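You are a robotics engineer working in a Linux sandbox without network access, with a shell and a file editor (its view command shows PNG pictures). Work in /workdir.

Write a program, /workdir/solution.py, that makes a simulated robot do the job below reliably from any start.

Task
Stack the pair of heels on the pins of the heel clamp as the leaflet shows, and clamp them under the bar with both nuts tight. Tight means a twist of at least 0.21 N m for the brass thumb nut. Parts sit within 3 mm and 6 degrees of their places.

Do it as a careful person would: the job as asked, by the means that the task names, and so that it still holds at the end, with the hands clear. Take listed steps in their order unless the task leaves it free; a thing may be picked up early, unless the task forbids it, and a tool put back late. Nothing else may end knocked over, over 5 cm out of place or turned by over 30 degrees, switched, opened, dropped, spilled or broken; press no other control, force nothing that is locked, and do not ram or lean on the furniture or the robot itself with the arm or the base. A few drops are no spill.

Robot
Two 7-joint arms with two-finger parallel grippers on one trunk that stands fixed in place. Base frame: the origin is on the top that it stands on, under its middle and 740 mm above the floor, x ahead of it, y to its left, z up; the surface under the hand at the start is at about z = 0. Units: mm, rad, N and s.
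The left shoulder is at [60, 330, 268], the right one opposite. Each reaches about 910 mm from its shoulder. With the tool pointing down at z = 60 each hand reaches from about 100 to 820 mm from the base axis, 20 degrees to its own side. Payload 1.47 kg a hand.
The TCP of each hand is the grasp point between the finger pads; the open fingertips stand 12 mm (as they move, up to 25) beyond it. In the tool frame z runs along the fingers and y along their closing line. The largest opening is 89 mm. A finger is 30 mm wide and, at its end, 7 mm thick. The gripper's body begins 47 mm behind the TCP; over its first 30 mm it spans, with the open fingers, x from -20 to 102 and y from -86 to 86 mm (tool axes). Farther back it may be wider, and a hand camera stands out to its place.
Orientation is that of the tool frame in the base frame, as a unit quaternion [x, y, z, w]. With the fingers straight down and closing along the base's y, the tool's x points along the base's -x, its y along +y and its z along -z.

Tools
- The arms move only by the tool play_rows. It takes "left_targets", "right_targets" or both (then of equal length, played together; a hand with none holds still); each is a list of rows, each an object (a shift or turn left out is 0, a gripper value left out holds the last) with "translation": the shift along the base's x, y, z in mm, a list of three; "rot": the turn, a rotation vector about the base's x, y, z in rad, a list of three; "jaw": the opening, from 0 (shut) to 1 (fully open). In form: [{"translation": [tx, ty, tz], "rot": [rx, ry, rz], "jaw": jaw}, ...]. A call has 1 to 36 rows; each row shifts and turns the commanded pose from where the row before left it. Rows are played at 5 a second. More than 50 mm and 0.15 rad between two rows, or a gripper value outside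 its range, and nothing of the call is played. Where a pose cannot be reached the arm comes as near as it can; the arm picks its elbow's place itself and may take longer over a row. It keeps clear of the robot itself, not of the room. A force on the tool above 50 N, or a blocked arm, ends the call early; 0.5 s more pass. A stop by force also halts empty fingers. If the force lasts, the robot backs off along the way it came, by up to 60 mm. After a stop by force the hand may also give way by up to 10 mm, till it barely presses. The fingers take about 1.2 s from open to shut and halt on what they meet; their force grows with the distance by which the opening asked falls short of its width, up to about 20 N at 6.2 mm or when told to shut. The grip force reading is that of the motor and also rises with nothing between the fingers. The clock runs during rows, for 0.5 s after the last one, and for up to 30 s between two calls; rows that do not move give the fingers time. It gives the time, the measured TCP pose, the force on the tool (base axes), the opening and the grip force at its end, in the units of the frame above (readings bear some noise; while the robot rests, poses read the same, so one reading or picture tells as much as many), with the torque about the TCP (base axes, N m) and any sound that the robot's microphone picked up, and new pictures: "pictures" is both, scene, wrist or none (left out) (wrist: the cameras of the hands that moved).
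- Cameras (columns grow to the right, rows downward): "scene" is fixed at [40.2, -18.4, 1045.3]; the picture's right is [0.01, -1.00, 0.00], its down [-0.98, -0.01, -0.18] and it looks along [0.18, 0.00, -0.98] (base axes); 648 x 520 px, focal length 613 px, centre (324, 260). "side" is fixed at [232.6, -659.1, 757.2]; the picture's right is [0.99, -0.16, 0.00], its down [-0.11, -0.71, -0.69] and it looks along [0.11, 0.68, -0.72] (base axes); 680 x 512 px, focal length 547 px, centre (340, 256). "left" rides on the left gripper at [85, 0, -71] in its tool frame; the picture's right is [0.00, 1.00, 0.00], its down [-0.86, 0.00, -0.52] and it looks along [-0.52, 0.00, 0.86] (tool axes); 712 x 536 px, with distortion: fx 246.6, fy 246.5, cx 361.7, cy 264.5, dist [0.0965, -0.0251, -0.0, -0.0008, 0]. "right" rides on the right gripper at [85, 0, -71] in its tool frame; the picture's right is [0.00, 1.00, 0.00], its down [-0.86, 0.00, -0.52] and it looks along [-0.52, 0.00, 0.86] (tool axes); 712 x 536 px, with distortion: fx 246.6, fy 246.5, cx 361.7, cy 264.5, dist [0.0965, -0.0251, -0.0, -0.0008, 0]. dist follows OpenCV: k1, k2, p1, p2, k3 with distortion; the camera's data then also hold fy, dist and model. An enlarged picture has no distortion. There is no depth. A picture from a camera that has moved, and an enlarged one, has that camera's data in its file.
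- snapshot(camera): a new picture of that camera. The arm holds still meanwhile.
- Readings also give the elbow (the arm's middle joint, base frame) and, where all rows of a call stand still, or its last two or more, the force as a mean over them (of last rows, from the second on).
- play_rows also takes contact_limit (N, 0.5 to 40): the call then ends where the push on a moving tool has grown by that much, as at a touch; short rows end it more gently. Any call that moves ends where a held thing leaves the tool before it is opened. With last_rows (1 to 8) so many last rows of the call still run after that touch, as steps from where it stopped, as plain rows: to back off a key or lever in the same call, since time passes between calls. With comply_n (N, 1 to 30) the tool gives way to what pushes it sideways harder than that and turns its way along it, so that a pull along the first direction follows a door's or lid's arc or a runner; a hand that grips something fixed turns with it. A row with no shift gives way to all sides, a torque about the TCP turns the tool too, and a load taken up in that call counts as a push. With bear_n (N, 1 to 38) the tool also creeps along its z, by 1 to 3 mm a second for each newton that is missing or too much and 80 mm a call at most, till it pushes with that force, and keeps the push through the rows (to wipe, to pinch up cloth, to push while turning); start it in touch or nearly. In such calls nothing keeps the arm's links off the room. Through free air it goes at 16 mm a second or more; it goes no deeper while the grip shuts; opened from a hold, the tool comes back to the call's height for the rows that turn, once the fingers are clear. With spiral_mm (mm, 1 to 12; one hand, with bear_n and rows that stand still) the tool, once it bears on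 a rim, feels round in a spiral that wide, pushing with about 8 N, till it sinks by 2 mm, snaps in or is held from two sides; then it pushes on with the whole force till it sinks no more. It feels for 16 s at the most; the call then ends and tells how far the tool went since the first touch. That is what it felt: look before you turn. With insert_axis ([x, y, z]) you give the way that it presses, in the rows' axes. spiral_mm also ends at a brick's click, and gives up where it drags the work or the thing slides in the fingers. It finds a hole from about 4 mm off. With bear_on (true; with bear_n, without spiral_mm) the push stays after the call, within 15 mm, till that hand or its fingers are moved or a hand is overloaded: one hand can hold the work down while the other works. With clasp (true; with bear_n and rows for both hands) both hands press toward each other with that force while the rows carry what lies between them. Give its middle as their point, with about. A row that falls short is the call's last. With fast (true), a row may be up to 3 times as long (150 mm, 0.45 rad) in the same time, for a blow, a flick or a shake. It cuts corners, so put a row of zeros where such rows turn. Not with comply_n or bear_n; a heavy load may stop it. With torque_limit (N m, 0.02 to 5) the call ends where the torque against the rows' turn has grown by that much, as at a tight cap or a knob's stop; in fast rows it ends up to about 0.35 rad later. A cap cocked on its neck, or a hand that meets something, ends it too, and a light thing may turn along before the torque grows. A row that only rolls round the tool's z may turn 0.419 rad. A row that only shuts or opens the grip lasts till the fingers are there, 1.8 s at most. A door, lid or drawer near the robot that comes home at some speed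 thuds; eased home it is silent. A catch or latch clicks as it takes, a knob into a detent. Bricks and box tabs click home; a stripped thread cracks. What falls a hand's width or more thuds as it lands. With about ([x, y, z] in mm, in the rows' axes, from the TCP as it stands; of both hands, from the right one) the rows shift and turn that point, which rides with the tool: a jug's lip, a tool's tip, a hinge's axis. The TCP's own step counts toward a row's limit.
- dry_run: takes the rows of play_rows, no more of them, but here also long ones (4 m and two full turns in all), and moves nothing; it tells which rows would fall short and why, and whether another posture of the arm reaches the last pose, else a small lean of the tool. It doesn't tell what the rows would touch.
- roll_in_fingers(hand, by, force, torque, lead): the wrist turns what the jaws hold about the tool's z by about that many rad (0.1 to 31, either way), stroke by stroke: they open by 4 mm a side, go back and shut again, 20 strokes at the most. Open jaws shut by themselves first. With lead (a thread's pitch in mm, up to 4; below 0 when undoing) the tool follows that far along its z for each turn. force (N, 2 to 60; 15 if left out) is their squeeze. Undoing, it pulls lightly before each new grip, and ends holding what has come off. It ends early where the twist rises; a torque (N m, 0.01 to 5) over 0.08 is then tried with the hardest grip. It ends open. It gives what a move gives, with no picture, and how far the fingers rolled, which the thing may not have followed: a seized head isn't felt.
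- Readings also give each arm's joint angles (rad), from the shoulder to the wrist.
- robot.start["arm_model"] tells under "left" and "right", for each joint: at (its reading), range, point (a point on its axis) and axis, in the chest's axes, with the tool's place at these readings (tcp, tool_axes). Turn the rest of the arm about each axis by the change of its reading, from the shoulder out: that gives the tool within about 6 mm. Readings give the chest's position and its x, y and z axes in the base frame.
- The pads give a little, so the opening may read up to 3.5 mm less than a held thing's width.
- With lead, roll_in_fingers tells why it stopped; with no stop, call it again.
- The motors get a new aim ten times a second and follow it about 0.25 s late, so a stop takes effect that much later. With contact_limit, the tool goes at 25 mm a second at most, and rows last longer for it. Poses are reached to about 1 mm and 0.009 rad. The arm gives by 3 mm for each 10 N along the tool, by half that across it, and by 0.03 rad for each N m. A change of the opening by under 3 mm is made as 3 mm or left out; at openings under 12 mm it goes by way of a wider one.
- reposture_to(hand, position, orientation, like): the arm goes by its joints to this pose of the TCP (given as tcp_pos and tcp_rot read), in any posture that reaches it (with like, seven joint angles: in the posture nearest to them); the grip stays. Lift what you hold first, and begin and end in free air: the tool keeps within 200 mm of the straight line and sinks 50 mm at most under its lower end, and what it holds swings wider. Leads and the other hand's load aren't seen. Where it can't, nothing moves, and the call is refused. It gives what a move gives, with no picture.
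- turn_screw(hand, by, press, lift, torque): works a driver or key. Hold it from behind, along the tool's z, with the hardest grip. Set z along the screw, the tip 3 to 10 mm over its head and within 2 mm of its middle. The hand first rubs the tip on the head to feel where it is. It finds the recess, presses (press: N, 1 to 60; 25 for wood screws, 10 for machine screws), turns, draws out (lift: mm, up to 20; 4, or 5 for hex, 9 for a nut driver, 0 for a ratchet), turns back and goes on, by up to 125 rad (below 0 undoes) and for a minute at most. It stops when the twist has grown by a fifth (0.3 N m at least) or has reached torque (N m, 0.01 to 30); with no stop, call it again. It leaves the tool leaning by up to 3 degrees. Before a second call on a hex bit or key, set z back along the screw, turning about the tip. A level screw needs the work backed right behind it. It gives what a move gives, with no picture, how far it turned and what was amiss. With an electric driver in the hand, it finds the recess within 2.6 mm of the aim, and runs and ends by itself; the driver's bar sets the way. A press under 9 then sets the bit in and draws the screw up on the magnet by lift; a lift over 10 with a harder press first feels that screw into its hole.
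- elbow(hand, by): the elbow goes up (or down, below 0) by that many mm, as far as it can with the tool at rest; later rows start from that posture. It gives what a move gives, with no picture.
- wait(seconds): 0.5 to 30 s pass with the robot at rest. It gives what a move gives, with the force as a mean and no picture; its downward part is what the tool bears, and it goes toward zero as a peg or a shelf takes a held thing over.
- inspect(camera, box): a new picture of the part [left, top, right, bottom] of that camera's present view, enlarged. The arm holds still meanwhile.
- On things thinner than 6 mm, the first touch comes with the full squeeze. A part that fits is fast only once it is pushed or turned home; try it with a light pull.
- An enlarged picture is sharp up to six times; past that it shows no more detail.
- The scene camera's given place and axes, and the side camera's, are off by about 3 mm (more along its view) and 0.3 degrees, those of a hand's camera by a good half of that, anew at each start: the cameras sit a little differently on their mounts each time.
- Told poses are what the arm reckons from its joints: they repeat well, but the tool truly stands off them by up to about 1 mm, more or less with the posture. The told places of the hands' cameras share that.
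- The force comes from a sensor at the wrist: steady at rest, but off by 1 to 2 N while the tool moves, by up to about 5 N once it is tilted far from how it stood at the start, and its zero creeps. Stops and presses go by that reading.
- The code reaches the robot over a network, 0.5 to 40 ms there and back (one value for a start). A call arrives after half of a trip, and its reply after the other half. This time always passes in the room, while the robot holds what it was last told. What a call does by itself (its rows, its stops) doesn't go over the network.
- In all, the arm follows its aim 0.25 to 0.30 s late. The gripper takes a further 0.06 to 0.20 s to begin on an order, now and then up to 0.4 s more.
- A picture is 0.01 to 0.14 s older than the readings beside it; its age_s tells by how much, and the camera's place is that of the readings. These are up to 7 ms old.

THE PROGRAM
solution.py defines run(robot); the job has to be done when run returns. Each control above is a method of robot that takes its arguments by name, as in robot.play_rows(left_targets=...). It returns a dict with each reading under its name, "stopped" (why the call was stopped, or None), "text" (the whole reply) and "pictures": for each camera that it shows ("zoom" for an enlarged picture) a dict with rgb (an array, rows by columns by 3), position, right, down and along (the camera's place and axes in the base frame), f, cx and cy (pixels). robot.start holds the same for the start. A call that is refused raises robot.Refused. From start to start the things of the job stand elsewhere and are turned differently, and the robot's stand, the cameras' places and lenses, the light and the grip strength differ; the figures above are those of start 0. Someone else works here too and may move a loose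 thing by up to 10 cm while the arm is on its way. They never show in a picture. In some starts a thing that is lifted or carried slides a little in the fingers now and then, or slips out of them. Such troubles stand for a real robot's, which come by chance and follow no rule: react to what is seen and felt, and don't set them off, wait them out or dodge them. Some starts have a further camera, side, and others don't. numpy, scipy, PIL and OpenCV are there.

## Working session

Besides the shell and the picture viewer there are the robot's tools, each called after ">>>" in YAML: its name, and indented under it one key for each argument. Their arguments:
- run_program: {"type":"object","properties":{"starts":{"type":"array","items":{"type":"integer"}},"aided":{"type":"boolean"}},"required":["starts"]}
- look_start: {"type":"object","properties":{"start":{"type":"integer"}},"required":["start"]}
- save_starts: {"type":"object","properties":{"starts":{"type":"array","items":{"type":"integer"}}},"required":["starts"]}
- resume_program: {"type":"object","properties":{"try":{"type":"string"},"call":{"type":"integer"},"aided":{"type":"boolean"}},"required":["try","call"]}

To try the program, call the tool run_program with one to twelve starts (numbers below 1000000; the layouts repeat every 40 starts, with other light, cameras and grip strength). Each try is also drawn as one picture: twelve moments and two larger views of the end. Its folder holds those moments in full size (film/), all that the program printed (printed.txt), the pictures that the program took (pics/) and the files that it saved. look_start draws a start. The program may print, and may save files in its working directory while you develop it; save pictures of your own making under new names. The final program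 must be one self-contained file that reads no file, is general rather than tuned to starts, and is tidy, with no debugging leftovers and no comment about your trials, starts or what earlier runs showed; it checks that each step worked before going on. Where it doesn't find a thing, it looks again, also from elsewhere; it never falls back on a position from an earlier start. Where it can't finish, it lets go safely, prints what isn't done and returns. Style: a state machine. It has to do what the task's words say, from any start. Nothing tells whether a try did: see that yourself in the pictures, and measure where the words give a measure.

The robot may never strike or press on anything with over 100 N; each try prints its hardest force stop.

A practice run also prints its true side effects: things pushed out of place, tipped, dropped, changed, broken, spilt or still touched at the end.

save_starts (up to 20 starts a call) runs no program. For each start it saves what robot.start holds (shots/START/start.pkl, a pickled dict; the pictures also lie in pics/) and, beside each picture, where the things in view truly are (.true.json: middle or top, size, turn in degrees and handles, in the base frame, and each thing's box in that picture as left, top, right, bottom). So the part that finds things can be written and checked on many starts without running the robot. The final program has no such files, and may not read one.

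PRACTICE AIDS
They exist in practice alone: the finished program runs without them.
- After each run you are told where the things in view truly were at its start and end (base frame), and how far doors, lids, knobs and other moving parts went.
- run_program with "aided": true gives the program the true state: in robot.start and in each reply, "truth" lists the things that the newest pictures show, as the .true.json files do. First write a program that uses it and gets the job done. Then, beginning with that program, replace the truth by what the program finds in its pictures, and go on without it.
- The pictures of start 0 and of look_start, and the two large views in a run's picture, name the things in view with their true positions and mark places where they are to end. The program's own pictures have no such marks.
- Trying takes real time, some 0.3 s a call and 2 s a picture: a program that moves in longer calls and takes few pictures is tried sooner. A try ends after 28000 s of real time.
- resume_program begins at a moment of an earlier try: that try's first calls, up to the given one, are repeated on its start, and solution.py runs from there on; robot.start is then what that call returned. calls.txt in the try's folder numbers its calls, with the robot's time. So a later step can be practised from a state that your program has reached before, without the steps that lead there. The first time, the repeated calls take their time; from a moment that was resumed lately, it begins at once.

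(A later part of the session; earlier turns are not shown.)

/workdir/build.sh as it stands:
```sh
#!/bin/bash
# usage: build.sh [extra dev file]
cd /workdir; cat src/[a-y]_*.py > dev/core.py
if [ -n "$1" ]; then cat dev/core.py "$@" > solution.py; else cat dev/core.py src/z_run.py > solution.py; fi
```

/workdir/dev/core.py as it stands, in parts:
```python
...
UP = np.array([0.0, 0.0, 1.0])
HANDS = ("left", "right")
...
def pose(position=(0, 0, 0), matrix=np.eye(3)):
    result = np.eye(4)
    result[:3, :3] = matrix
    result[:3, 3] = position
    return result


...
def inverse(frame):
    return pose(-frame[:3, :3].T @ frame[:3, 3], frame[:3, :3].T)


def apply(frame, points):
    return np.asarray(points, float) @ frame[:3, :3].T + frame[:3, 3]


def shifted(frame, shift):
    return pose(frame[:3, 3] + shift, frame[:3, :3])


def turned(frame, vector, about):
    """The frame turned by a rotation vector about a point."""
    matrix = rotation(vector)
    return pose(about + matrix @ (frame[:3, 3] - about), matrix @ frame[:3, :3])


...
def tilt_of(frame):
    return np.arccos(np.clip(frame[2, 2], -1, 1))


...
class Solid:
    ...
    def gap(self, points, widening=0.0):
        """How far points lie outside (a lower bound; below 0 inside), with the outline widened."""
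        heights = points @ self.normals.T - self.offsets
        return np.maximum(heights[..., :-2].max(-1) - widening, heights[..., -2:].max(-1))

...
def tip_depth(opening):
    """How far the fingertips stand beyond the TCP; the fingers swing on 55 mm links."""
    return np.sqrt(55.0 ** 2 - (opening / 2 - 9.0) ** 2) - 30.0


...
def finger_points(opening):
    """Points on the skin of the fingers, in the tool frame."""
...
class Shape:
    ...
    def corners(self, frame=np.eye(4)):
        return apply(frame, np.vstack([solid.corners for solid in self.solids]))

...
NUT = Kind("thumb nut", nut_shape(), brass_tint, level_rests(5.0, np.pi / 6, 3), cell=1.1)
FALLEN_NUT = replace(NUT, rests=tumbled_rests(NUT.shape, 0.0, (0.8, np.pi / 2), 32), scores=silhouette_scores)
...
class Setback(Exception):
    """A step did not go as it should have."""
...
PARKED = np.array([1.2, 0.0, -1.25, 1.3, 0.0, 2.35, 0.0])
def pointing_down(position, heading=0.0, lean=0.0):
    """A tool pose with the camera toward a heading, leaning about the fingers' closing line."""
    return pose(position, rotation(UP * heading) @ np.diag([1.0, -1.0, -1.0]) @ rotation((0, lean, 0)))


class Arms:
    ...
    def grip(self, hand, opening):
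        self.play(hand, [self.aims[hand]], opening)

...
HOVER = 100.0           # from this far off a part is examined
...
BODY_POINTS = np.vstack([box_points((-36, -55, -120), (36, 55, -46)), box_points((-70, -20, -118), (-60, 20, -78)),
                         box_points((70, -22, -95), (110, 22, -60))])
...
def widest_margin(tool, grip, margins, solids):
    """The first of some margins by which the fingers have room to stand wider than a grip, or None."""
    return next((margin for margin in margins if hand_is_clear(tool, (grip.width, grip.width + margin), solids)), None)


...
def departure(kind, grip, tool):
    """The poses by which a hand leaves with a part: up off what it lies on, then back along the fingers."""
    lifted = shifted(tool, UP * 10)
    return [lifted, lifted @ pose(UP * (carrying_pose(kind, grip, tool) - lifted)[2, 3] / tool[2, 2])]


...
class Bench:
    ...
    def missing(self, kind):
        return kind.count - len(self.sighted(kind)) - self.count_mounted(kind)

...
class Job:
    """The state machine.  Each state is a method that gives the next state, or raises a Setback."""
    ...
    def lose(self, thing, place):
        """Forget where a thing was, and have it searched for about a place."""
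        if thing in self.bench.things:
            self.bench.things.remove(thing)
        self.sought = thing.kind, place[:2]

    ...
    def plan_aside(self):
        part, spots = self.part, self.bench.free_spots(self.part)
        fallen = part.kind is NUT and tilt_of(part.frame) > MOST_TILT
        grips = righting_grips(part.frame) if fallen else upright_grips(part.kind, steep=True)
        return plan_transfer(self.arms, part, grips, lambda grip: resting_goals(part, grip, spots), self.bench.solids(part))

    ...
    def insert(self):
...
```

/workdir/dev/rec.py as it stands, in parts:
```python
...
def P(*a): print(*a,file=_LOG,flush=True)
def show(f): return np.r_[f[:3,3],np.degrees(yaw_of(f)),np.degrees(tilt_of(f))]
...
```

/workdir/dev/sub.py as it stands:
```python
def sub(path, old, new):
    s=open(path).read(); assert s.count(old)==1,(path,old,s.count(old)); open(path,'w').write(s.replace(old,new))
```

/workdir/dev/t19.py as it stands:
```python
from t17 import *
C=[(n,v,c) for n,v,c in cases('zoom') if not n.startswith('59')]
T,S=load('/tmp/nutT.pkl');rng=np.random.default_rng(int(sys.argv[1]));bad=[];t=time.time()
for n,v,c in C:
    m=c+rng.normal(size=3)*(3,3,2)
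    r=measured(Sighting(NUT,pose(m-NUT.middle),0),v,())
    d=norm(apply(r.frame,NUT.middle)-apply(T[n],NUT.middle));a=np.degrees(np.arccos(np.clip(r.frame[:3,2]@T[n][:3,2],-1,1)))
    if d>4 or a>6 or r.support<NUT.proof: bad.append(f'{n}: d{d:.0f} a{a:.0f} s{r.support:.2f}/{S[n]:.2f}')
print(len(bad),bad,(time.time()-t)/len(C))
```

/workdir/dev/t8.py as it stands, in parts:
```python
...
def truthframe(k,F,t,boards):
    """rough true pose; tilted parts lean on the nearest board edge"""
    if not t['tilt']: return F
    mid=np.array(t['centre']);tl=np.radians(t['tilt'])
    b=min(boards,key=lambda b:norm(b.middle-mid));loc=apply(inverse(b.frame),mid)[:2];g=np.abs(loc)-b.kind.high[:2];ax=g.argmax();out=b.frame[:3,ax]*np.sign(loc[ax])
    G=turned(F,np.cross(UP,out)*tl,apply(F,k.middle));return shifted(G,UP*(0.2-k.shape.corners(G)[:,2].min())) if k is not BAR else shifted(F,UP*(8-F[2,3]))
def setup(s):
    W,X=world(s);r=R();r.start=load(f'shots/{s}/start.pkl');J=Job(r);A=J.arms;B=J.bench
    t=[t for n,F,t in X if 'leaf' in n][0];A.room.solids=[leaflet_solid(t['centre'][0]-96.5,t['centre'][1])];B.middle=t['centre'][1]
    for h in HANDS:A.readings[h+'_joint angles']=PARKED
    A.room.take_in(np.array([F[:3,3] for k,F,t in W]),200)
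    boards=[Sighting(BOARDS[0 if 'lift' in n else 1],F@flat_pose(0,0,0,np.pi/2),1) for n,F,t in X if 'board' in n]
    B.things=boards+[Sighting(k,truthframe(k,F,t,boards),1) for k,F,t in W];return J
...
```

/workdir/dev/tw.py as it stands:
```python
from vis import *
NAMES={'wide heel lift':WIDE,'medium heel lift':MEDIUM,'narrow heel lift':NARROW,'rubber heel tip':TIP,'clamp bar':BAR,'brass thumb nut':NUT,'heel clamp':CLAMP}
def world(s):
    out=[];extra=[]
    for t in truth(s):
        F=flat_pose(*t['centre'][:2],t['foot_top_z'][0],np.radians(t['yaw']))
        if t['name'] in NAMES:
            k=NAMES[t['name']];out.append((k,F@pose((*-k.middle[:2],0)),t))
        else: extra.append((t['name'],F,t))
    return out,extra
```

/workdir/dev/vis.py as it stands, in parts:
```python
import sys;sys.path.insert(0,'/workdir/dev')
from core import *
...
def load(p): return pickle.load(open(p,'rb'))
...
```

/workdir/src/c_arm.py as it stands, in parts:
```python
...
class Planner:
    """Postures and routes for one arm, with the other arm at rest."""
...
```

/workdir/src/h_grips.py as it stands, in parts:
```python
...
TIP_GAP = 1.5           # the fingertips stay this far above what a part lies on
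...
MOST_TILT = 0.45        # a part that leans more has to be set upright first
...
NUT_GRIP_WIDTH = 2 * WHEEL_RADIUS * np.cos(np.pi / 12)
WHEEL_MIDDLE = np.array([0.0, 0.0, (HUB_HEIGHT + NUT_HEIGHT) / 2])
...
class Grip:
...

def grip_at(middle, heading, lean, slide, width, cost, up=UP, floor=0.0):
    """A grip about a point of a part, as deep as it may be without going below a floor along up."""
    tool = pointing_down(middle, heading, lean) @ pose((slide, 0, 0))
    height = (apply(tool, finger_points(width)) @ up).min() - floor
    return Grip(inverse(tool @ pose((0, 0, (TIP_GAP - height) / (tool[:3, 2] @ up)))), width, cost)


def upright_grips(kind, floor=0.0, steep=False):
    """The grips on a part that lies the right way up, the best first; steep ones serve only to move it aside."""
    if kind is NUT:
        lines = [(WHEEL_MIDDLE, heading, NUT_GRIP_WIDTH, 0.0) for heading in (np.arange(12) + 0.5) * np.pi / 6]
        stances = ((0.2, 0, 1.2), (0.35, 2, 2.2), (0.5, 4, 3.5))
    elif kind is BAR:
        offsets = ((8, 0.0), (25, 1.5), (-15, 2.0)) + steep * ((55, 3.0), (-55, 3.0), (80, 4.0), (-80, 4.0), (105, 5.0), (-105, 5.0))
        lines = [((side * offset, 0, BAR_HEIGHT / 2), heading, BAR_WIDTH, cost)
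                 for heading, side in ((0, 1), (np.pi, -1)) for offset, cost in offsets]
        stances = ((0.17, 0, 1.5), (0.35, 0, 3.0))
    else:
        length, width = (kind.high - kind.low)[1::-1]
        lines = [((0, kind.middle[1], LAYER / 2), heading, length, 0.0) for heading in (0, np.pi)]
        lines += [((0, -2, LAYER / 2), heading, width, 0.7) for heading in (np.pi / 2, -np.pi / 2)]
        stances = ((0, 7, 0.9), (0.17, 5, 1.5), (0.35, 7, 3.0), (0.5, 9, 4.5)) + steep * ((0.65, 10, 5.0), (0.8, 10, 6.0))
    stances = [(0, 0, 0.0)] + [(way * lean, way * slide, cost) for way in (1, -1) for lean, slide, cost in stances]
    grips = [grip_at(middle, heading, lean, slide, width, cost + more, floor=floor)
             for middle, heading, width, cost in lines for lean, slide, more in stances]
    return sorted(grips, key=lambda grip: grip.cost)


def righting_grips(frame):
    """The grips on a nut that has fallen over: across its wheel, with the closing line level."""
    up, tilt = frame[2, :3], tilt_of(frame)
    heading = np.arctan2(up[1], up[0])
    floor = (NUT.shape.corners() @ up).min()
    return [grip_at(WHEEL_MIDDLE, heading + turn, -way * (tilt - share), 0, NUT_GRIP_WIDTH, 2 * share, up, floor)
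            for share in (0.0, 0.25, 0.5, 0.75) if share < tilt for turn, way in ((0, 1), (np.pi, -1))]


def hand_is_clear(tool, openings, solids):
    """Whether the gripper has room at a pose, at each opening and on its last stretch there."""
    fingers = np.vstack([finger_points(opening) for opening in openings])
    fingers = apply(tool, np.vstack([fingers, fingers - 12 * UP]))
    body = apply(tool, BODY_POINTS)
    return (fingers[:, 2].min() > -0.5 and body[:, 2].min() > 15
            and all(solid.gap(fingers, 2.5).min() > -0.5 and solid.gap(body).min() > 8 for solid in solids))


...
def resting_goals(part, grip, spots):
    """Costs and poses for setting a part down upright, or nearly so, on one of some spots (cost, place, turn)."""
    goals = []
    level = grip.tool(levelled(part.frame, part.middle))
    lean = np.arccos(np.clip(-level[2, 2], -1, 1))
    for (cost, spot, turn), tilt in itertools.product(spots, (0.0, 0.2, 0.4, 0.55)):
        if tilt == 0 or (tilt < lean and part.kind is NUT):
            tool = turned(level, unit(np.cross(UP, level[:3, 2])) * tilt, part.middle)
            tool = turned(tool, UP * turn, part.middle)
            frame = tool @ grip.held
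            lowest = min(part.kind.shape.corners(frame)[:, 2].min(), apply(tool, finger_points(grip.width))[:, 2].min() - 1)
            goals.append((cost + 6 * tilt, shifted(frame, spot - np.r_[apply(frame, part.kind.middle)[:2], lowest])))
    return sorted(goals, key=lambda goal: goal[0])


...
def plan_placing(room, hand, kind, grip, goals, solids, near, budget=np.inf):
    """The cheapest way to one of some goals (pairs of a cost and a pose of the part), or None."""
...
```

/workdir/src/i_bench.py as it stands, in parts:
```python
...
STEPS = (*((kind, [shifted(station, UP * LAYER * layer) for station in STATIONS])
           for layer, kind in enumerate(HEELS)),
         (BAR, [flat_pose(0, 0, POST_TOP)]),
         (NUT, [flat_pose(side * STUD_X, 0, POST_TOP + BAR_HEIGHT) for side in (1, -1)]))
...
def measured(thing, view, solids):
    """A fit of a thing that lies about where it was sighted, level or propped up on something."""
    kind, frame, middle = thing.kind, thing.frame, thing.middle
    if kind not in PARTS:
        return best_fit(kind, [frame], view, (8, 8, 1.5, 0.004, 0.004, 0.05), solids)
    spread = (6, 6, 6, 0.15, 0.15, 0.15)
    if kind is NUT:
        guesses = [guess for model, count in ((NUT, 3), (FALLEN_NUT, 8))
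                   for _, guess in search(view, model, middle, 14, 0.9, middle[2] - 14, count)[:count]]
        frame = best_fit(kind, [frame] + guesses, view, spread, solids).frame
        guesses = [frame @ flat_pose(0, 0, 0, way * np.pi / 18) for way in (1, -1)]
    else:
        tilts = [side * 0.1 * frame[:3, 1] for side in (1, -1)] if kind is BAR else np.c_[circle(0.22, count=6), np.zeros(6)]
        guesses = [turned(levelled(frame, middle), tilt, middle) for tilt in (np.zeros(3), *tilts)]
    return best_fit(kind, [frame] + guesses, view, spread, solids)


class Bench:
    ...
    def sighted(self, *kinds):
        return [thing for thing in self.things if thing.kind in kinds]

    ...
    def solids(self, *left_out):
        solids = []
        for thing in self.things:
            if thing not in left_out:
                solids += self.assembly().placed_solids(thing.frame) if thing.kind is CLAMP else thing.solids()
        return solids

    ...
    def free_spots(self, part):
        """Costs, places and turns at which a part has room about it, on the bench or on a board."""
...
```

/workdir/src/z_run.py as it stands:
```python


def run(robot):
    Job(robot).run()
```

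```bash
cd /workdir && python3 - <<'EOF'
import sys,re; sys.path.insert(0,'/workdir/dev')
from sub import sub
H='/workdir/src/h_grips.py';B='/workdir/src/i_bench.py'
s=open(H).read();i=s.index('def righting_grips');j=s.index('def hand_is_clear')
s=s[:i]+'''def righting_grips(frame):
    """The grips on a nut that has fallen over: across its wheel, with the closing line level."""
    middle, heading = apply(frame, WHEEL_MIDDLE), np.arctan2(frame[1, 2], frame[0, 2])
    depth, grips = 6.0 - tip_depth(NUT_GRIP_WIDTH), []
    for turn, lean, slide in itertools.product((0, np.pi), (0.0, 0.2, 0.35, 0.5, 0.65, -0.2), (0, 5, -5)):
        tool = pointing_down(middle, heading + turn, lean if turn else -lean) @ pose((slide, 0, depth))
        grips.append(Grip(inverse(tool) @ frame, NUT_GRIP_WIDTH, abs(lean) + abs(slide) / 10))
    return grips


'''+s[j:]
open(H,'w').write(s)
sub(H,'''def grip_at(middle, heading, lean, slide, width, cost, up=UP, floor=0.0):
    """A grip about a point of a part, as deep as it may be without going below a floor along up."""
    tool = pointing_down(middle, heading, lean) @ pose((slide, 0, 0))
    height = (apply(tool, finger_points(width)) @ up).min() - floor
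    return Grip(inverse(tool @ pose((0, 0, (TIP_GAP - height) / (tool[:3, 2] @ up)))), width, cost)
''','''def grip_at(middle, heading, lean, slide, width, cost, floor):
    """A grip about a point of a part, as deep as it may be without going below a floor."""
    tool = pointing_down(middle, heading, lean) @ pose((slide, 0, 0))
    height = apply(tool, finger_points(width))[:, 2].min() - floor
    return Grip(inverse(tool @ pose((0, 0, (TIP_GAP - height) / tool[2, 2]))), width, cost)
''')
sub(H,"cost + more, floor=floor)","cost + more, floor)")
sub(H,'''            lowest = min(part.kind.shape.corners(frame)[:, 2].min(), apply(tool, finger_points(grip.width))[:, 2].min() - 1)
            goals.append((cost + 6 * tilt, shifted(frame, spot - np.r_[apply(frame, part.kind.middle)[:2], lowest])))
''','''            lowest = part.kind.shape.corners(frame)[:, 2].min()
            drop = max(lowest + 1 - apply(tool, finger_points(grip.width))[:, 2].min(), 0.0)
            foot = np.r_[apply(frame, part.kind.middle)[:2], lowest - drop]
            goals.append((cost + 6 * tilt + drop / 2, shifted(frame, spot - foot)))
''')
sub(B,"(FALLEN_NUT, 8)","(FALLEN_NUT, 16)")
sub('/workdir/dev/t8.py','''    if not t['tilt']: return F
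''','''    if not t['tilt']: return F
    if k is NUT and S0[0] in NT: return NT[S0[0]]
''')
sub('/workdir/dev/t8.py','''def setup(s):
''','''S0=[0];NT={int(n.split(':')[0]):f for n,f in load('/tmp/nutT.pkl')[0].items() if n.endswith(':14')}
def setup(s):
    S0[0]=s
''')
EOF
cp /tmp/nutT.pkl dev/nutT.pkl; sed -i 's#/tmp/nutT.pkl#/workdir/dev/nutT.pkl#' dev/t8.py dev/t19.py
./build.sh dev/rec.py src/z_run.py; cat > dev/t33.py <<'EOF'
from t8 import *
for s in map(int,sys.argv[1:]):
    J=setup(s);B=J.bench;A=J.arms
    for k,seats in STEPS[:-1]:
        B.mounted+=[(k,x) for x in seats];B.things=[t for t in B.things if t.kind is not k]
    for J.part in B.sighted(NUT):
        if tilt_of(J.part.frame)<.4:continue
        t0=time.time();p=J.plan_aside();L=f'{s} {J.part.middle.round()} ax{J.part.frame[:3,2]} leaf{A.room.solids[0].frame[:2,3]} ({time.time()-t0:.0f}s) '
        if p:
            tool=p.grip.tool(J.part.frame)
            pl=plan_placing(A.room,p.hand,NUT,p.grip,resting_goals(J.part,p.grip,B.free_spots(J.part)),B.solids(J.part),p.run.last)
            L+=f'{p.hand} g{p.grip.cost:.2f} c{p.cost:.1f} open{p.opening:.0f} z{tool[:3,2]} -> {show(pl.goal).round()} z{p.grip.tool(pl.goal)[:3,2]} low{NUT.shape.corners(pl.goal)[:,2].min():.1f}'
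        print(L,flush=True)
EOF
(python3 dev/t33.py 8 9 13 19 & python3 dev/t33.py 22 23 31 38; wait)
```

```text
8 [ 343. -397.   12.] ax[0.03 0.72 0.69] leaf[ 453.5 -255. ] (3s) right g0.35 c1.0 open43 z[-0.01 -0.34 -0.94] -> [ 340. -395.    1.   66.    0.] z[ 0.02  0.44 -0.9 ] low0.6
22 [ 431. -228.   13.] ax[0.74 0.08 0.67] leaf[448.5  24. ] (5s) left g0.00 c3.9 open43 z[ 0.  0. -1.] -> [ 377. -236.   11.   44.   23.] z[ 0.42  0.05 -0.91] low8.0
9 [ 443. -593.    9.] ax[ 0.99  0.13 -0.04] leaf[ 448.5 -297. ] (5s) 
23 [ 408. -156.   13.] ax[0.04 0.73 0.68] leaf[446.5  10. ] (5s) 
13 [ 445. -600.   14.] ax[1.   0.03 0.  ] leaf[ 446.5 -290. ] (8s) 
19 [ 401. -383.   14.] ax[ 0.11  0.99 -0.  ] leaf[ 446.5 -240. ] (4s) 
31 [ 323. -239.   15.] ax[ 0.06  1.   -0.  ] leaf[446.5 -90. ] (22s) right g0.65 c4.8 open43 z[-0.04 -0.6  -0.8 ] -> [ 320. -194.    4.   79.   32.] z[ 0.02  0.36 -0.93] low0.0
38 [ 155. -571.   13.] ax[-0.7   0.    0.72] leaf[ 452.5 -251. ] (6s) right g0.50 c1.1 open43 z[ 0.48 -0.   -0.88] -> [ 180. -571.    0. -163.    0.] z[-0.27  0.   -0.96] low-0.0
```

```bash
cd /workdir && cat > dev/t34.py <<'EOF'
from t8 import *
for s in map(int,sys.argv[1:]):
    J=setup(s);B=J.bench;A=J.arms
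    for k,seats in STEPS[:-1]:
        B.mounted+=[(k,x) for x in seats];B.things=[t for t in B.things if t.kind is not k]
    for part in B.sighted(NUT):
        if tilt_of(part.frame)<.4:continue
        if s==9: part.frame=shifted(part.frame,UP*5)
        sol=B.solids(part);spots=B.free_spots(part);print(s,[(t.kind.name,t.middle.round().tolist()) for t in B.things])
        for g in righting_grips(part.frame):
            if abs(g.held[0,3]-(g.held[:3,:3]@-WHEEL_MIDDLE)[0])>1:continue
            tool=g.tool(part.frame)
            m=widest_margin(tool,g,(14,10,7),sol)
            fingers=apply(tool,finger_points(g.width+7))
            L=f'{g.cost:.2f} z{tool[:3,2]} x{tool[:2,0].round()} m{m} low{fingers[:,2].min():.1f} gap{min(s.gap(fingers,2.5).min() for s in sol):.1f} body{apply(tool,BODY_POINTS)[:,2].min():.0f}'
            for h in HANDS:
                pl=Planner(h,A.room,PARKED)
                r=pl.run([tool @ pose(-HOVER * UP), tool, *departure(part.kind, g, tool)])
                L+=f' {h[0]}'+('+' if r else '-' if pl.run([tool]) else '--')
                if r:
                    q=plan_placing(A.room,h,NUT,g,resting_goals(part,g,spots),sol,r.last);L+=f'{show(q.goal).round()} c{q.cost:.1f}' if q else 'none'
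            print('  ',L)
EOF
(python3 dev/t34.py 9 23 > /tmp/o1 & python3 dev/t34.py 13 19 > /tmp/o2; wait); cat /tmp/o1 /tmp/o2; sed -n 128,150p src/c_arm.py
```

```text
9 [('board', [293.0, -530.0, 4.0]), ('board', [295.0, -44.0, 4.0]), ('clamp', [294.0, -311.0, 34.0]), ('thumb nut', [443.0, -593.0, 14.0]), ('thumb nut', [410.0, -541.0, 16.0])]
   0.00 z[ 0.  0. -1.] x[1. 0.] m14 low8.4 gap2.4 body79 l-- r+none
   0.20 z[-0.2  -0.02 -0.98] x[1. 0.] m14 low5.9 gap3.1 body69 l-- r--
   0.35 z[-0.34 -0.04 -0.94] x[1. 0.] m14 low4.3 gap5.2 body50 l-- r--
   0.50 z[-0.48 -0.06 -0.88] x[1. 0.] m14 low2.8 gap7.3 body30 l-- r--
   0.65 z[-0.6  -0.08 -0.8 ] x[1. 0.] mNone low1.7 gap8.4 body10 l-- r--
   0.20 z[ 0.2   0.02 -0.98] x[1. 0.] m14 low5.9 gap3.0 body70 l-- r+none
   0.00 z[ 0.  0. -1.] x[-1. -0.] m14 low8.4 gap2.4 body79 l-- r+none
   0.20 z[-0.2  -0.02 -0.98] x[-1. -0.] m14 low5.9 gap3.1 body70 l-- r+none
   0.35 z[-0.34 -0.04 -0.94] x[-1. -0.] m14 low4.3 gap5.2 body62 l-- r--
   0.50 z[-0.48 -0.06 -0.88] x[-1. -0.] m14 low2.8 gap7.3 body53 l-- r--
   0.65 z[-0.6  -0.08 -0.8 ] x[-1. -0.] m14 low1.7 gap8.4 body44 l-- r--
   0.20 z[ 0.2   0.02 -0.98] x[-1. -0.] m14 low5.9 gap3.0 body69 l-- r+none
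23 [('board', [293.0, 260.0, 4.0]), ('clamp', [214.0, 81.0, 35.0]), ('thumb nut', [395.0, -232.0, 16.0]), ('thumb nut', [408.0, -156.0, 13.0])]
   0.00 z[ 0.  0. -1.] x[0. 1.] m14 low9.2 gap48.1 body79 l-- r--
   0.20 z[-0.01 -0.2  -0.98] x[0. 1.] m14 low6.7 gap47.7 body70 l-- r--
   0.35 z[-0.02 -0.34 -0.94] x[0. 1.] m14 low5.1 gap47.8 body51 l-- r--
   0.50 z[-0.03 -0.48 -0.88] x[0. 1.] m14 low3.7 gap48.3 body31 l-- r--
   0.65 z[-0.04 -0.6  -0.8 ] x[0. 1.] mNone low2.5 gap49.1 body11 l-- r--
   0.20 z[ 0.01  0.2  -0.98] x[0. 1.] m14 low6.7 gap46.9 body71 l-- r--
   0.00 z[ 0.  0. -1.] x[-0. -1.] m14 low9.2 gap48.1 body79 l-- r--
   0.20 z[-0.01 -0.2  -0.98] x[-0. -1.] m14 low6.7 gap47.7 body71 l-- r--
   0.35 z[-0.02 -0.34 -0.94] x[-0. -1.] m14 low5.1 gap47.8 body63 l-- r--
   0.50 z[-0.03 -0.48 -0.88] x[-0. -1.] m14 low3.7 gap48.3 body54 l-- r--
   0.65 z[-0.04 -0.6  -0.8 ] x[-0. -1.] m14 low2.5 gap49.1 body44 l-- r--
   0.20 z[ 0.01  0.2  -0.98] x[-0. -1.] m14 low6.7 gap46.9 body70 l-- r--
13 [('board', [293.0, -40.0, 4.0]), ('board', [293.0, -530.0, 4.0]), ('clamp', [222.0, -299.0, 34.0]), ('thumb nut', [341.0, -493.0, 16.0]), ('thumb nut', [445.0, -600.0, 14.0])]
   0.00 z[-0. -0. -1.] x[1. 0.] m14 low8.9 gap6.6 body79 l-- r+none
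   0.20 z[-0.2  -0.01 -0.98] x[1. 0.] m14 low6.4 gap6.2 body70 l-- r--
   0.35 z[-0.34 -0.01 -0.94] x[1. 0.] m14 low4.7 gap7.5 body51 l-- r--
   0.50 z[-0.48 -0.01 -0.88] x[1. 0.] m14 low3.3 gap7.8 body31 l-- r--
   0.65 z[-0.6  -0.02 -0.8 ] x[1. 0.] mNone low2.1 gap9.9 body11 l-- r--
   0.20 z[ 0.2   0.01 -0.98] x[1. 0.] m14 low6.4 gap6.4 body71 l-- r+none
   0.00 z[-0. -0. -1.] x[-1. -0.] m14 low8.9 gap6.6 body79 l-- r+none
   0.20 z[-0.2  -0.01 -0.98] x[-1. -0.] m14 low6.4 gap6.2 body71 l-- r-
   0.35 z[-0.34 -0.01 -0.94] x[-1. -0.] m14 low4.7 gap7.5 body63 l-- r--
   0.50 z[-0.48 -0.01 -0.88] x[-1. -0.] m14 low3.3 gap7.8 body54 l-- r--
   0.65 z[-0.6  -0.02 -0.8 ] x[-1. -0.] m14 low2.1 gap9.9 body44 l-- r--
   0.20 z[ 0.2   0.01 -0.98] x[-1. -0.] m14 low6.4 gap6.4 body70 l-- r+none
19 [('board', [293.0, -480.0, 4.0]), ('board', [301.0, -6.0, 4.0]), ('clamp', [286.0, -209.0, 34.0]), ('thumb nut', [401.0, -383.0, 14.0]), ('thumb nut', [401.0, -443.0, 16.0])]
   0.00 z[ 0.  0. -1.] x[0. 1.] m14 low8.8 gap4.6 body79 l-- r--
   0.20 z[-0.02 -0.2  -0.98] x[0. 1.] m14 low6.3 gap5.7 body70 l-- r--
   0.35 z[-0.04 -0.34 -0.94] x[0. 1.] m14 low4.7 gap5.6 body51 l-- r--
   0.50 z[-0.05 -0.48 -0.88] x[0. 1.] mNone low3.2 gap7.7 body31 l-- r--
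   0.65 z[-0.07 -0.6  -0.8 ] x[0. 1.] mNone low2.0 gap9.8 body10 l-- r--
   0.20 z[ 0.02  0.2  -0.98] x[0. 1.] m14 low6.3 gap5.6 body71 l-- r--
   0.00 z[ 0.  0. -1.] x[-0. -1.] m14 low8.8 gap4.6 body79 l-- r--
   0.20 z[-0.02 -0.2  -0.98] x[-0. -1.] m14 low6.3 gap5.7 body71 l-- r--
   0.35 z[-0.04 -0.34 -0.94] x[-0. -1.] m14 low4.7 gap5.6 body63 l-- r--
   0.50 z[-0.05 -0.48 -0.88] x[-0. -1.] m14 low3.2 gap7.7 body54 l-- r--
   0.65 z[-0.07 -0.6  -0.8 ] x[-0. -1.] m14 low2.0 gap9.8 body44 l-- r--
   0.20 z[ 0.02  0.2  -0.98] x[-0. -1.] m14 low6.3 gap5.6 body70 l-- r--
        joints += (jacobian @ np.linalg.solve(square, error[..., None]))[..., 0]
    return joints, norm(error) < 0.003


def between(start, end, step=25.0, turn_step=0.2, about=np.zeros(3)):
    """Poses from start (left out) to end, along which a point of the tool runs straight."""
    shift = apply(end, about) - apply(start, about)
    turn = rotation_vector(end @ inverse(start))
    count = int(max(1, np.ceil(norm(shift) / step), np.ceil(norm(turn) / turn_step)))
    return [shifted(turned(start, turn * k / count, apply(start, about)), shift * k / count)
            for k in range(1, count + 1)]


@dataclass
class Room:
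    """What the arms have to keep clear of."""
    low: np.ndarray = field(default_factory=lambda: np.array([-330.0, -900.0, 28.0]))
    high: np.ndarray = field(default_factory=lambda: np.array([565.0, 540.0, 900.0]))
    solids: list = field(default_factory=list)
    refused: dict = field(default_factory=lambda: {hand: [] for hand in HANDS})     # postures, by hand

    def take_in(self, points, margin):
        """Widen the room to the left, to places that are known to be free."""
```

```bash
cd /workdir && sed -n 1,75p src/c_arm.py
```

```text
# --------------------------------------------------------------------------- the arms

# The left arm is the mirror image of the right one, so one chain serves both.
MIRROR = {"left": np.array([1.0, -1.0, 1.0]), "right": np.ones(3)}
SHOULDER = np.array([60.0, -330.0, 268.0])
LINKS = np.array([(0, 0, 0), (0, 0, 0), (0, 0, 0), (52.5, 0, 293), (-77.5, 0, 342.5), (0, 0, 0), (-76, 0, 97)])
FLANGE_TO_TCP = 150.0
FLANGE_TO_TOOL = np.diag([-1.0, -1.0, 1.0])
JOINT_LOW = np.array([-3.054, -2.024, -3.054, -0.052, -3.054, -1.658, -3.054]) + 0.06
JOINT_HIGH = np.array([3.054, 2.059, 3.054, 3.159, 3.054, 3.106, 3.054]) - 0.06

# Capsules, with the margins that the robot itself keeps: link (7 is the tool), one end, the other end, radius.
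ARM_CAPSULES = (
    (0, (10, -1, -268), (17, -1, -200), 61), (0, (13, -6, -188), (4, 0, -63), 56),
    (0, (-80, -20, -235), (-80, 20, -235), 22), (1, (5, -11, -4), (-8, 55, 8), 54),
    (2, (0, 78, 0), (0, 78, 110), 48), (2, (0, 0, 110), (0, 78, 110), 49), (2, (0, 0, 110), (0, 0, 215), 46),
    (3, (0, 0, 215), (52, 0, 293), 47), (3, (52, -10, 293), (52, 28, 293), 48),
    (4, (0, -66, 0), (-77, -66, 85), 46), (4, (-77, -66, 85), (-77, 0, 85), 46), (4, (-77, 0, 85), (-77, 0, 180), 45),
    (5, (0, 0, -165), (0, -62, -85), 38), (5, (0, -62, -85), (0, -62, 0), 38),
    (6, (0, -20, 0), (0, 25, 0), 40), (6, (0, 0, 0), (-76, 0, 0), 40), (6, (-76, 0, -25), (-76, 0, 97), 42),
    (7, (0, -20, -140), (0, -20, -80), 37), (7, (0, 20, -140), (0, 20, -80), 37),
    (7, (-27, 0, -103), (-27, 0, -88), 37), (7, (93, -6, -80), (93, 6, -80), 20),
    (7, (35, 0, -120), (85, 0, -85), 8), (7, (0, -74, -63), (0, 74, -63), 18), (7, (0, -42, 7), (0, 42, 7), 21),
)
TRUNK_CAPSULES = (((0, 0, 0), (0, 0, 42), 52), ((-120, 13, 97), (64, 13, 97), 17), ((-120, -13, 97), (64, -13, 97), 17),
                  ((0, 0, 105), (-220, 0, 950), 27), ((-230, -60, 1000), (-230, 60, 1000), 110))
CAPSULE_LINK, CAPSULE_A, CAPSULE_B, CAPSULE_R = (np.array(column) for column in zip(*ARM_CAPSULES))
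TRUNK_A, TRUNK_B, TRUNK_R = (np.array(column, float) for column in zip(*TRUNK_CAPSULES))
SELF_PAIRS = np.nonzero(CAPSULE_LINK[None] - CAPSULE_LINK[:, None] >= np.where(CAPSULE_LINK < 4, 4, 3))
LEAST_GAP = 8.0
TRAVEL_HEIGHT = 84.0    # fingers and loads travel above everything on the bench


def joint_turn(angles, joint):
    """Rotation matrices of a joint: the even ones turn about z, the odd ones about y."""
    i, j = (2, 0) if joint % 2 else (0, 1)
    matrices = np.tile(np.eye(3), np.shape(angles) + (1, 1))
    matrices[..., i, i] = matrices[..., j, j] = np.cos(angles)
    matrices[..., j, i] = np.sin(angles)
    matrices[..., i, j] = -np.sin(angles)
    return matrices


def link_frames(joints):
    """Origins and axes of the right arm's base, its links 1 to 6 and its tool."""
    joints = np.asarray(joints, float)
    origins = [np.broadcast_to(SHOULDER, joints.shape[:-1] + (3,))]
    axes = [np.broadcast_to(np.eye(3), joints.shape[:-1] + (3, 3))]
    for joint, link in enumerate(LINKS):
        origins.append(origins[-1] + axes[-1] @ link)
        axes.append(axes[-1] @ joint_turn(joints[..., joint], joint))
    origins[7] = origins[7] + FLANGE_TO_TCP * axes[7][..., 2]
    axes[7] = axes[7] @ FLANGE_TO_TOOL
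    return np.stack(origins, -2), np.stack(axes, -3)


def mirrored(hand, frame):
    signs = np.r_[MIRROR[hand], 1.0]
    return frame * np.outer(signs, signs)


def tool_pose(hand, joints):
    origins, axes = link_frames(joints)
    return mirrored(hand, pose(origins[7], axes[7]))


def arm_capsules(hand, joints):
    origins, axes = link_frames(joints)
    origins, axes = origins[..., CAPSULE_LINK, :], axes[..., CAPSULE_LINK, :, :]
    return [(origins + (axes @ ends[..., None])[..., 0]) * MIRROR[hand] for ends in (CAPSULE_A, CAPSULE_B)]


def postures(hand, tool):
```

```bash
cd /workdir && python3 - <<'EOF'
import sys,re; sys.path.insert(0,'/workdir/dev')
from sub import sub
H='/workdir/src/h_grips.py'
sub(H,'''    """The grips on a nut that has fallen over: across its wheel, with the closing line level."""
''','''    """The grips across the wheel of a nut that has fallen over."""
''')
sub(H,'''        grips.append(Grip(inverse(tool) @ frame, NUT_GRIP_WIDTH, abs(lean) + abs(slide) / 10))
''','''        for roll in (0.0, 0.22, -0.22):
            held = inverse(turned(tool, frame[:3, 2] * roll, middle)) @ frame
            grips.append(Grip(held, NUT_GRIP_WIDTH, abs(lean) + abs(slide) / 10 + 4 * abs(roll)))
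''')
sub(H,'''    """Costs and poses for setting a part down upright, or nearly so, on one of some spots (cost, place, turn)."""
''','''    """Costs and poses for setting a part down on one of some spots (cost, place, turn).

    A nut rights itself from a small tilt; from a greater one it sinks onto its hub and its wheel."""
''')
sub(H,'''    for (cost, spot, turn), tilt in itertools.product(spots, (0.0, 0.2, 0.4, 0.55)):
        if tilt == 0 or (tilt < lean and part.kind is NUT):
''','''    for (cost, spot, turn), tilt in itertools.product(spots, (0.0, 0.2, 0.35, 0.5, 0.85, 1.05)):
        if tilt == 0 or (part.kind is NUT and tilt < min(lean, tilt_of(part.frame) - 0.1)):
''')
EOF
./build.sh dev/rec.py src/z_run.py; (python3 dev/t33.py 8 9 13 19 & python3 dev/t33.py 22 23 31 38; wait)
```

```text
8 [ 343. -397.   12.] ax[0.03 0.72 0.69] leaf[ 453.5 -255. ] (2s) right g0.35 c1.0 open43 z[-0.01 -0.34 -0.94] -> [ 340. -395.    1.   66.    0.] z[ 0.02  0.44 -0.9 ] low0.6
22 [ 431. -228.   13.] ax[0.74 0.08 0.67] leaf[448.5  24. ] (9s) left g0.00 c3.9 open43 z[ 0.  0. -1.] -> [ 377. -236.   11.   44.   20.] z[ 0.46  0.05 -0.88] low8.0
9 [ 443. -593.    9.] ax[ 0.99  0.13 -0.04] leaf[ 448.5 -297. ] (12s) right g0.00 c7.3 open43 z[ 0.  0. -1.] -> [ 334. -578.   15.   16.   49.] z[ 0.68  0.09 -0.73] low8.2
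23 [ 408. -156.   13.] ax[0.04 0.73 0.68] leaf[446.5  10. ] (21s) left g1.58 c3.3 open43 z[ 0.11 -0.22 -0.97] -> [ 380. -150.    0.   94.    0.] z[ 0.16  0.56 -0.81] low-0.0
13 [ 445. -600.   14.] ax[1.   0.03 0.  ] leaf[ 446.5 -290. ] (21s) right g0.00 c7.1 open43 z[-0. -0. -1.] -> [ 374. -570.   15.   27.   49.] z[ 0.66  0.02 -0.75] low8.0
19 [ 401. -383.   14.] ax[ 0.11  0.99 -0.  ] leaf[ 446.5 -240. ] (17s) right g1.58 c6.6 open43 z[ 0.19 -0.22 -0.96] -> [ 379. -344.    4.   76.   29.] z[ 0.25  0.72 -0.64] low0.0
31 [ 323. -239.   15.] ax[ 0.06  1.   -0.  ] leaf[446.5 -90. ] (48s) right g0.65 c4.9 open43 z[-0.04 -0.6  -0.8 ] -> [ 300. -373.   11.   79.   20.] z[ 0.03  0.54 -0.84] low8.0
38 [ 155. -571.   13.] ax[-0.7   0.    0.72] leaf[ 452.5 -251. ] (6s) right g0.50 c1.1 open43 z[ 0.48 -0.   -0.88] -> [ 180. -571.    0. -163.    0.] z[-0.27  0.   -0.96] low-0.0
```

```bash
cd /workdir && python3 - <<'EOF'
import sys,re; sys.path.insert(0,'/workdir/dev')
from sub import sub
H='/workdir/src/h_grips.py'
sub(H,'''(part.kind is NUT and tilt < min(lean, tilt_of(part.frame) - 0.1))''','''(part.kind is NUT and tilt < lean)''')
EOF
cat > dev/p_right.py <<'EOF'

def _choose(self):
    bench=self.bench
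    P('== choose',[(t.kind.name,show(t.frame).round().tolist()) for t in bench.sighted(NUT)])
    if bench.missing(NUT):
        self.sought=NUT,None;return self.search
    for self.part in bench.sighted(NUT):
        if tilt_of(self.part.frame)>MOST_TILT and self.setbacks<6:
            self.aside=True;self.plan=self.plan_aside()
            if self.plan is None:
                self.lose(self.part,self.part.middle);raise Setback('no plan')
            return self.examine
    print('nuts',[(t.middle.round().tolist(),round(np.degrees(tilt_of(t.frame)))) for t in bench.sighted(NUT)],self.setbacks)
    return None
Job.choose=_choose
def run(robot): Job(robot).run()
EOF
./build.sh dev/rec.py dev/p_right.py; python3 -c "import solution"; rm -f log.txt
```

```text
(no output)
```

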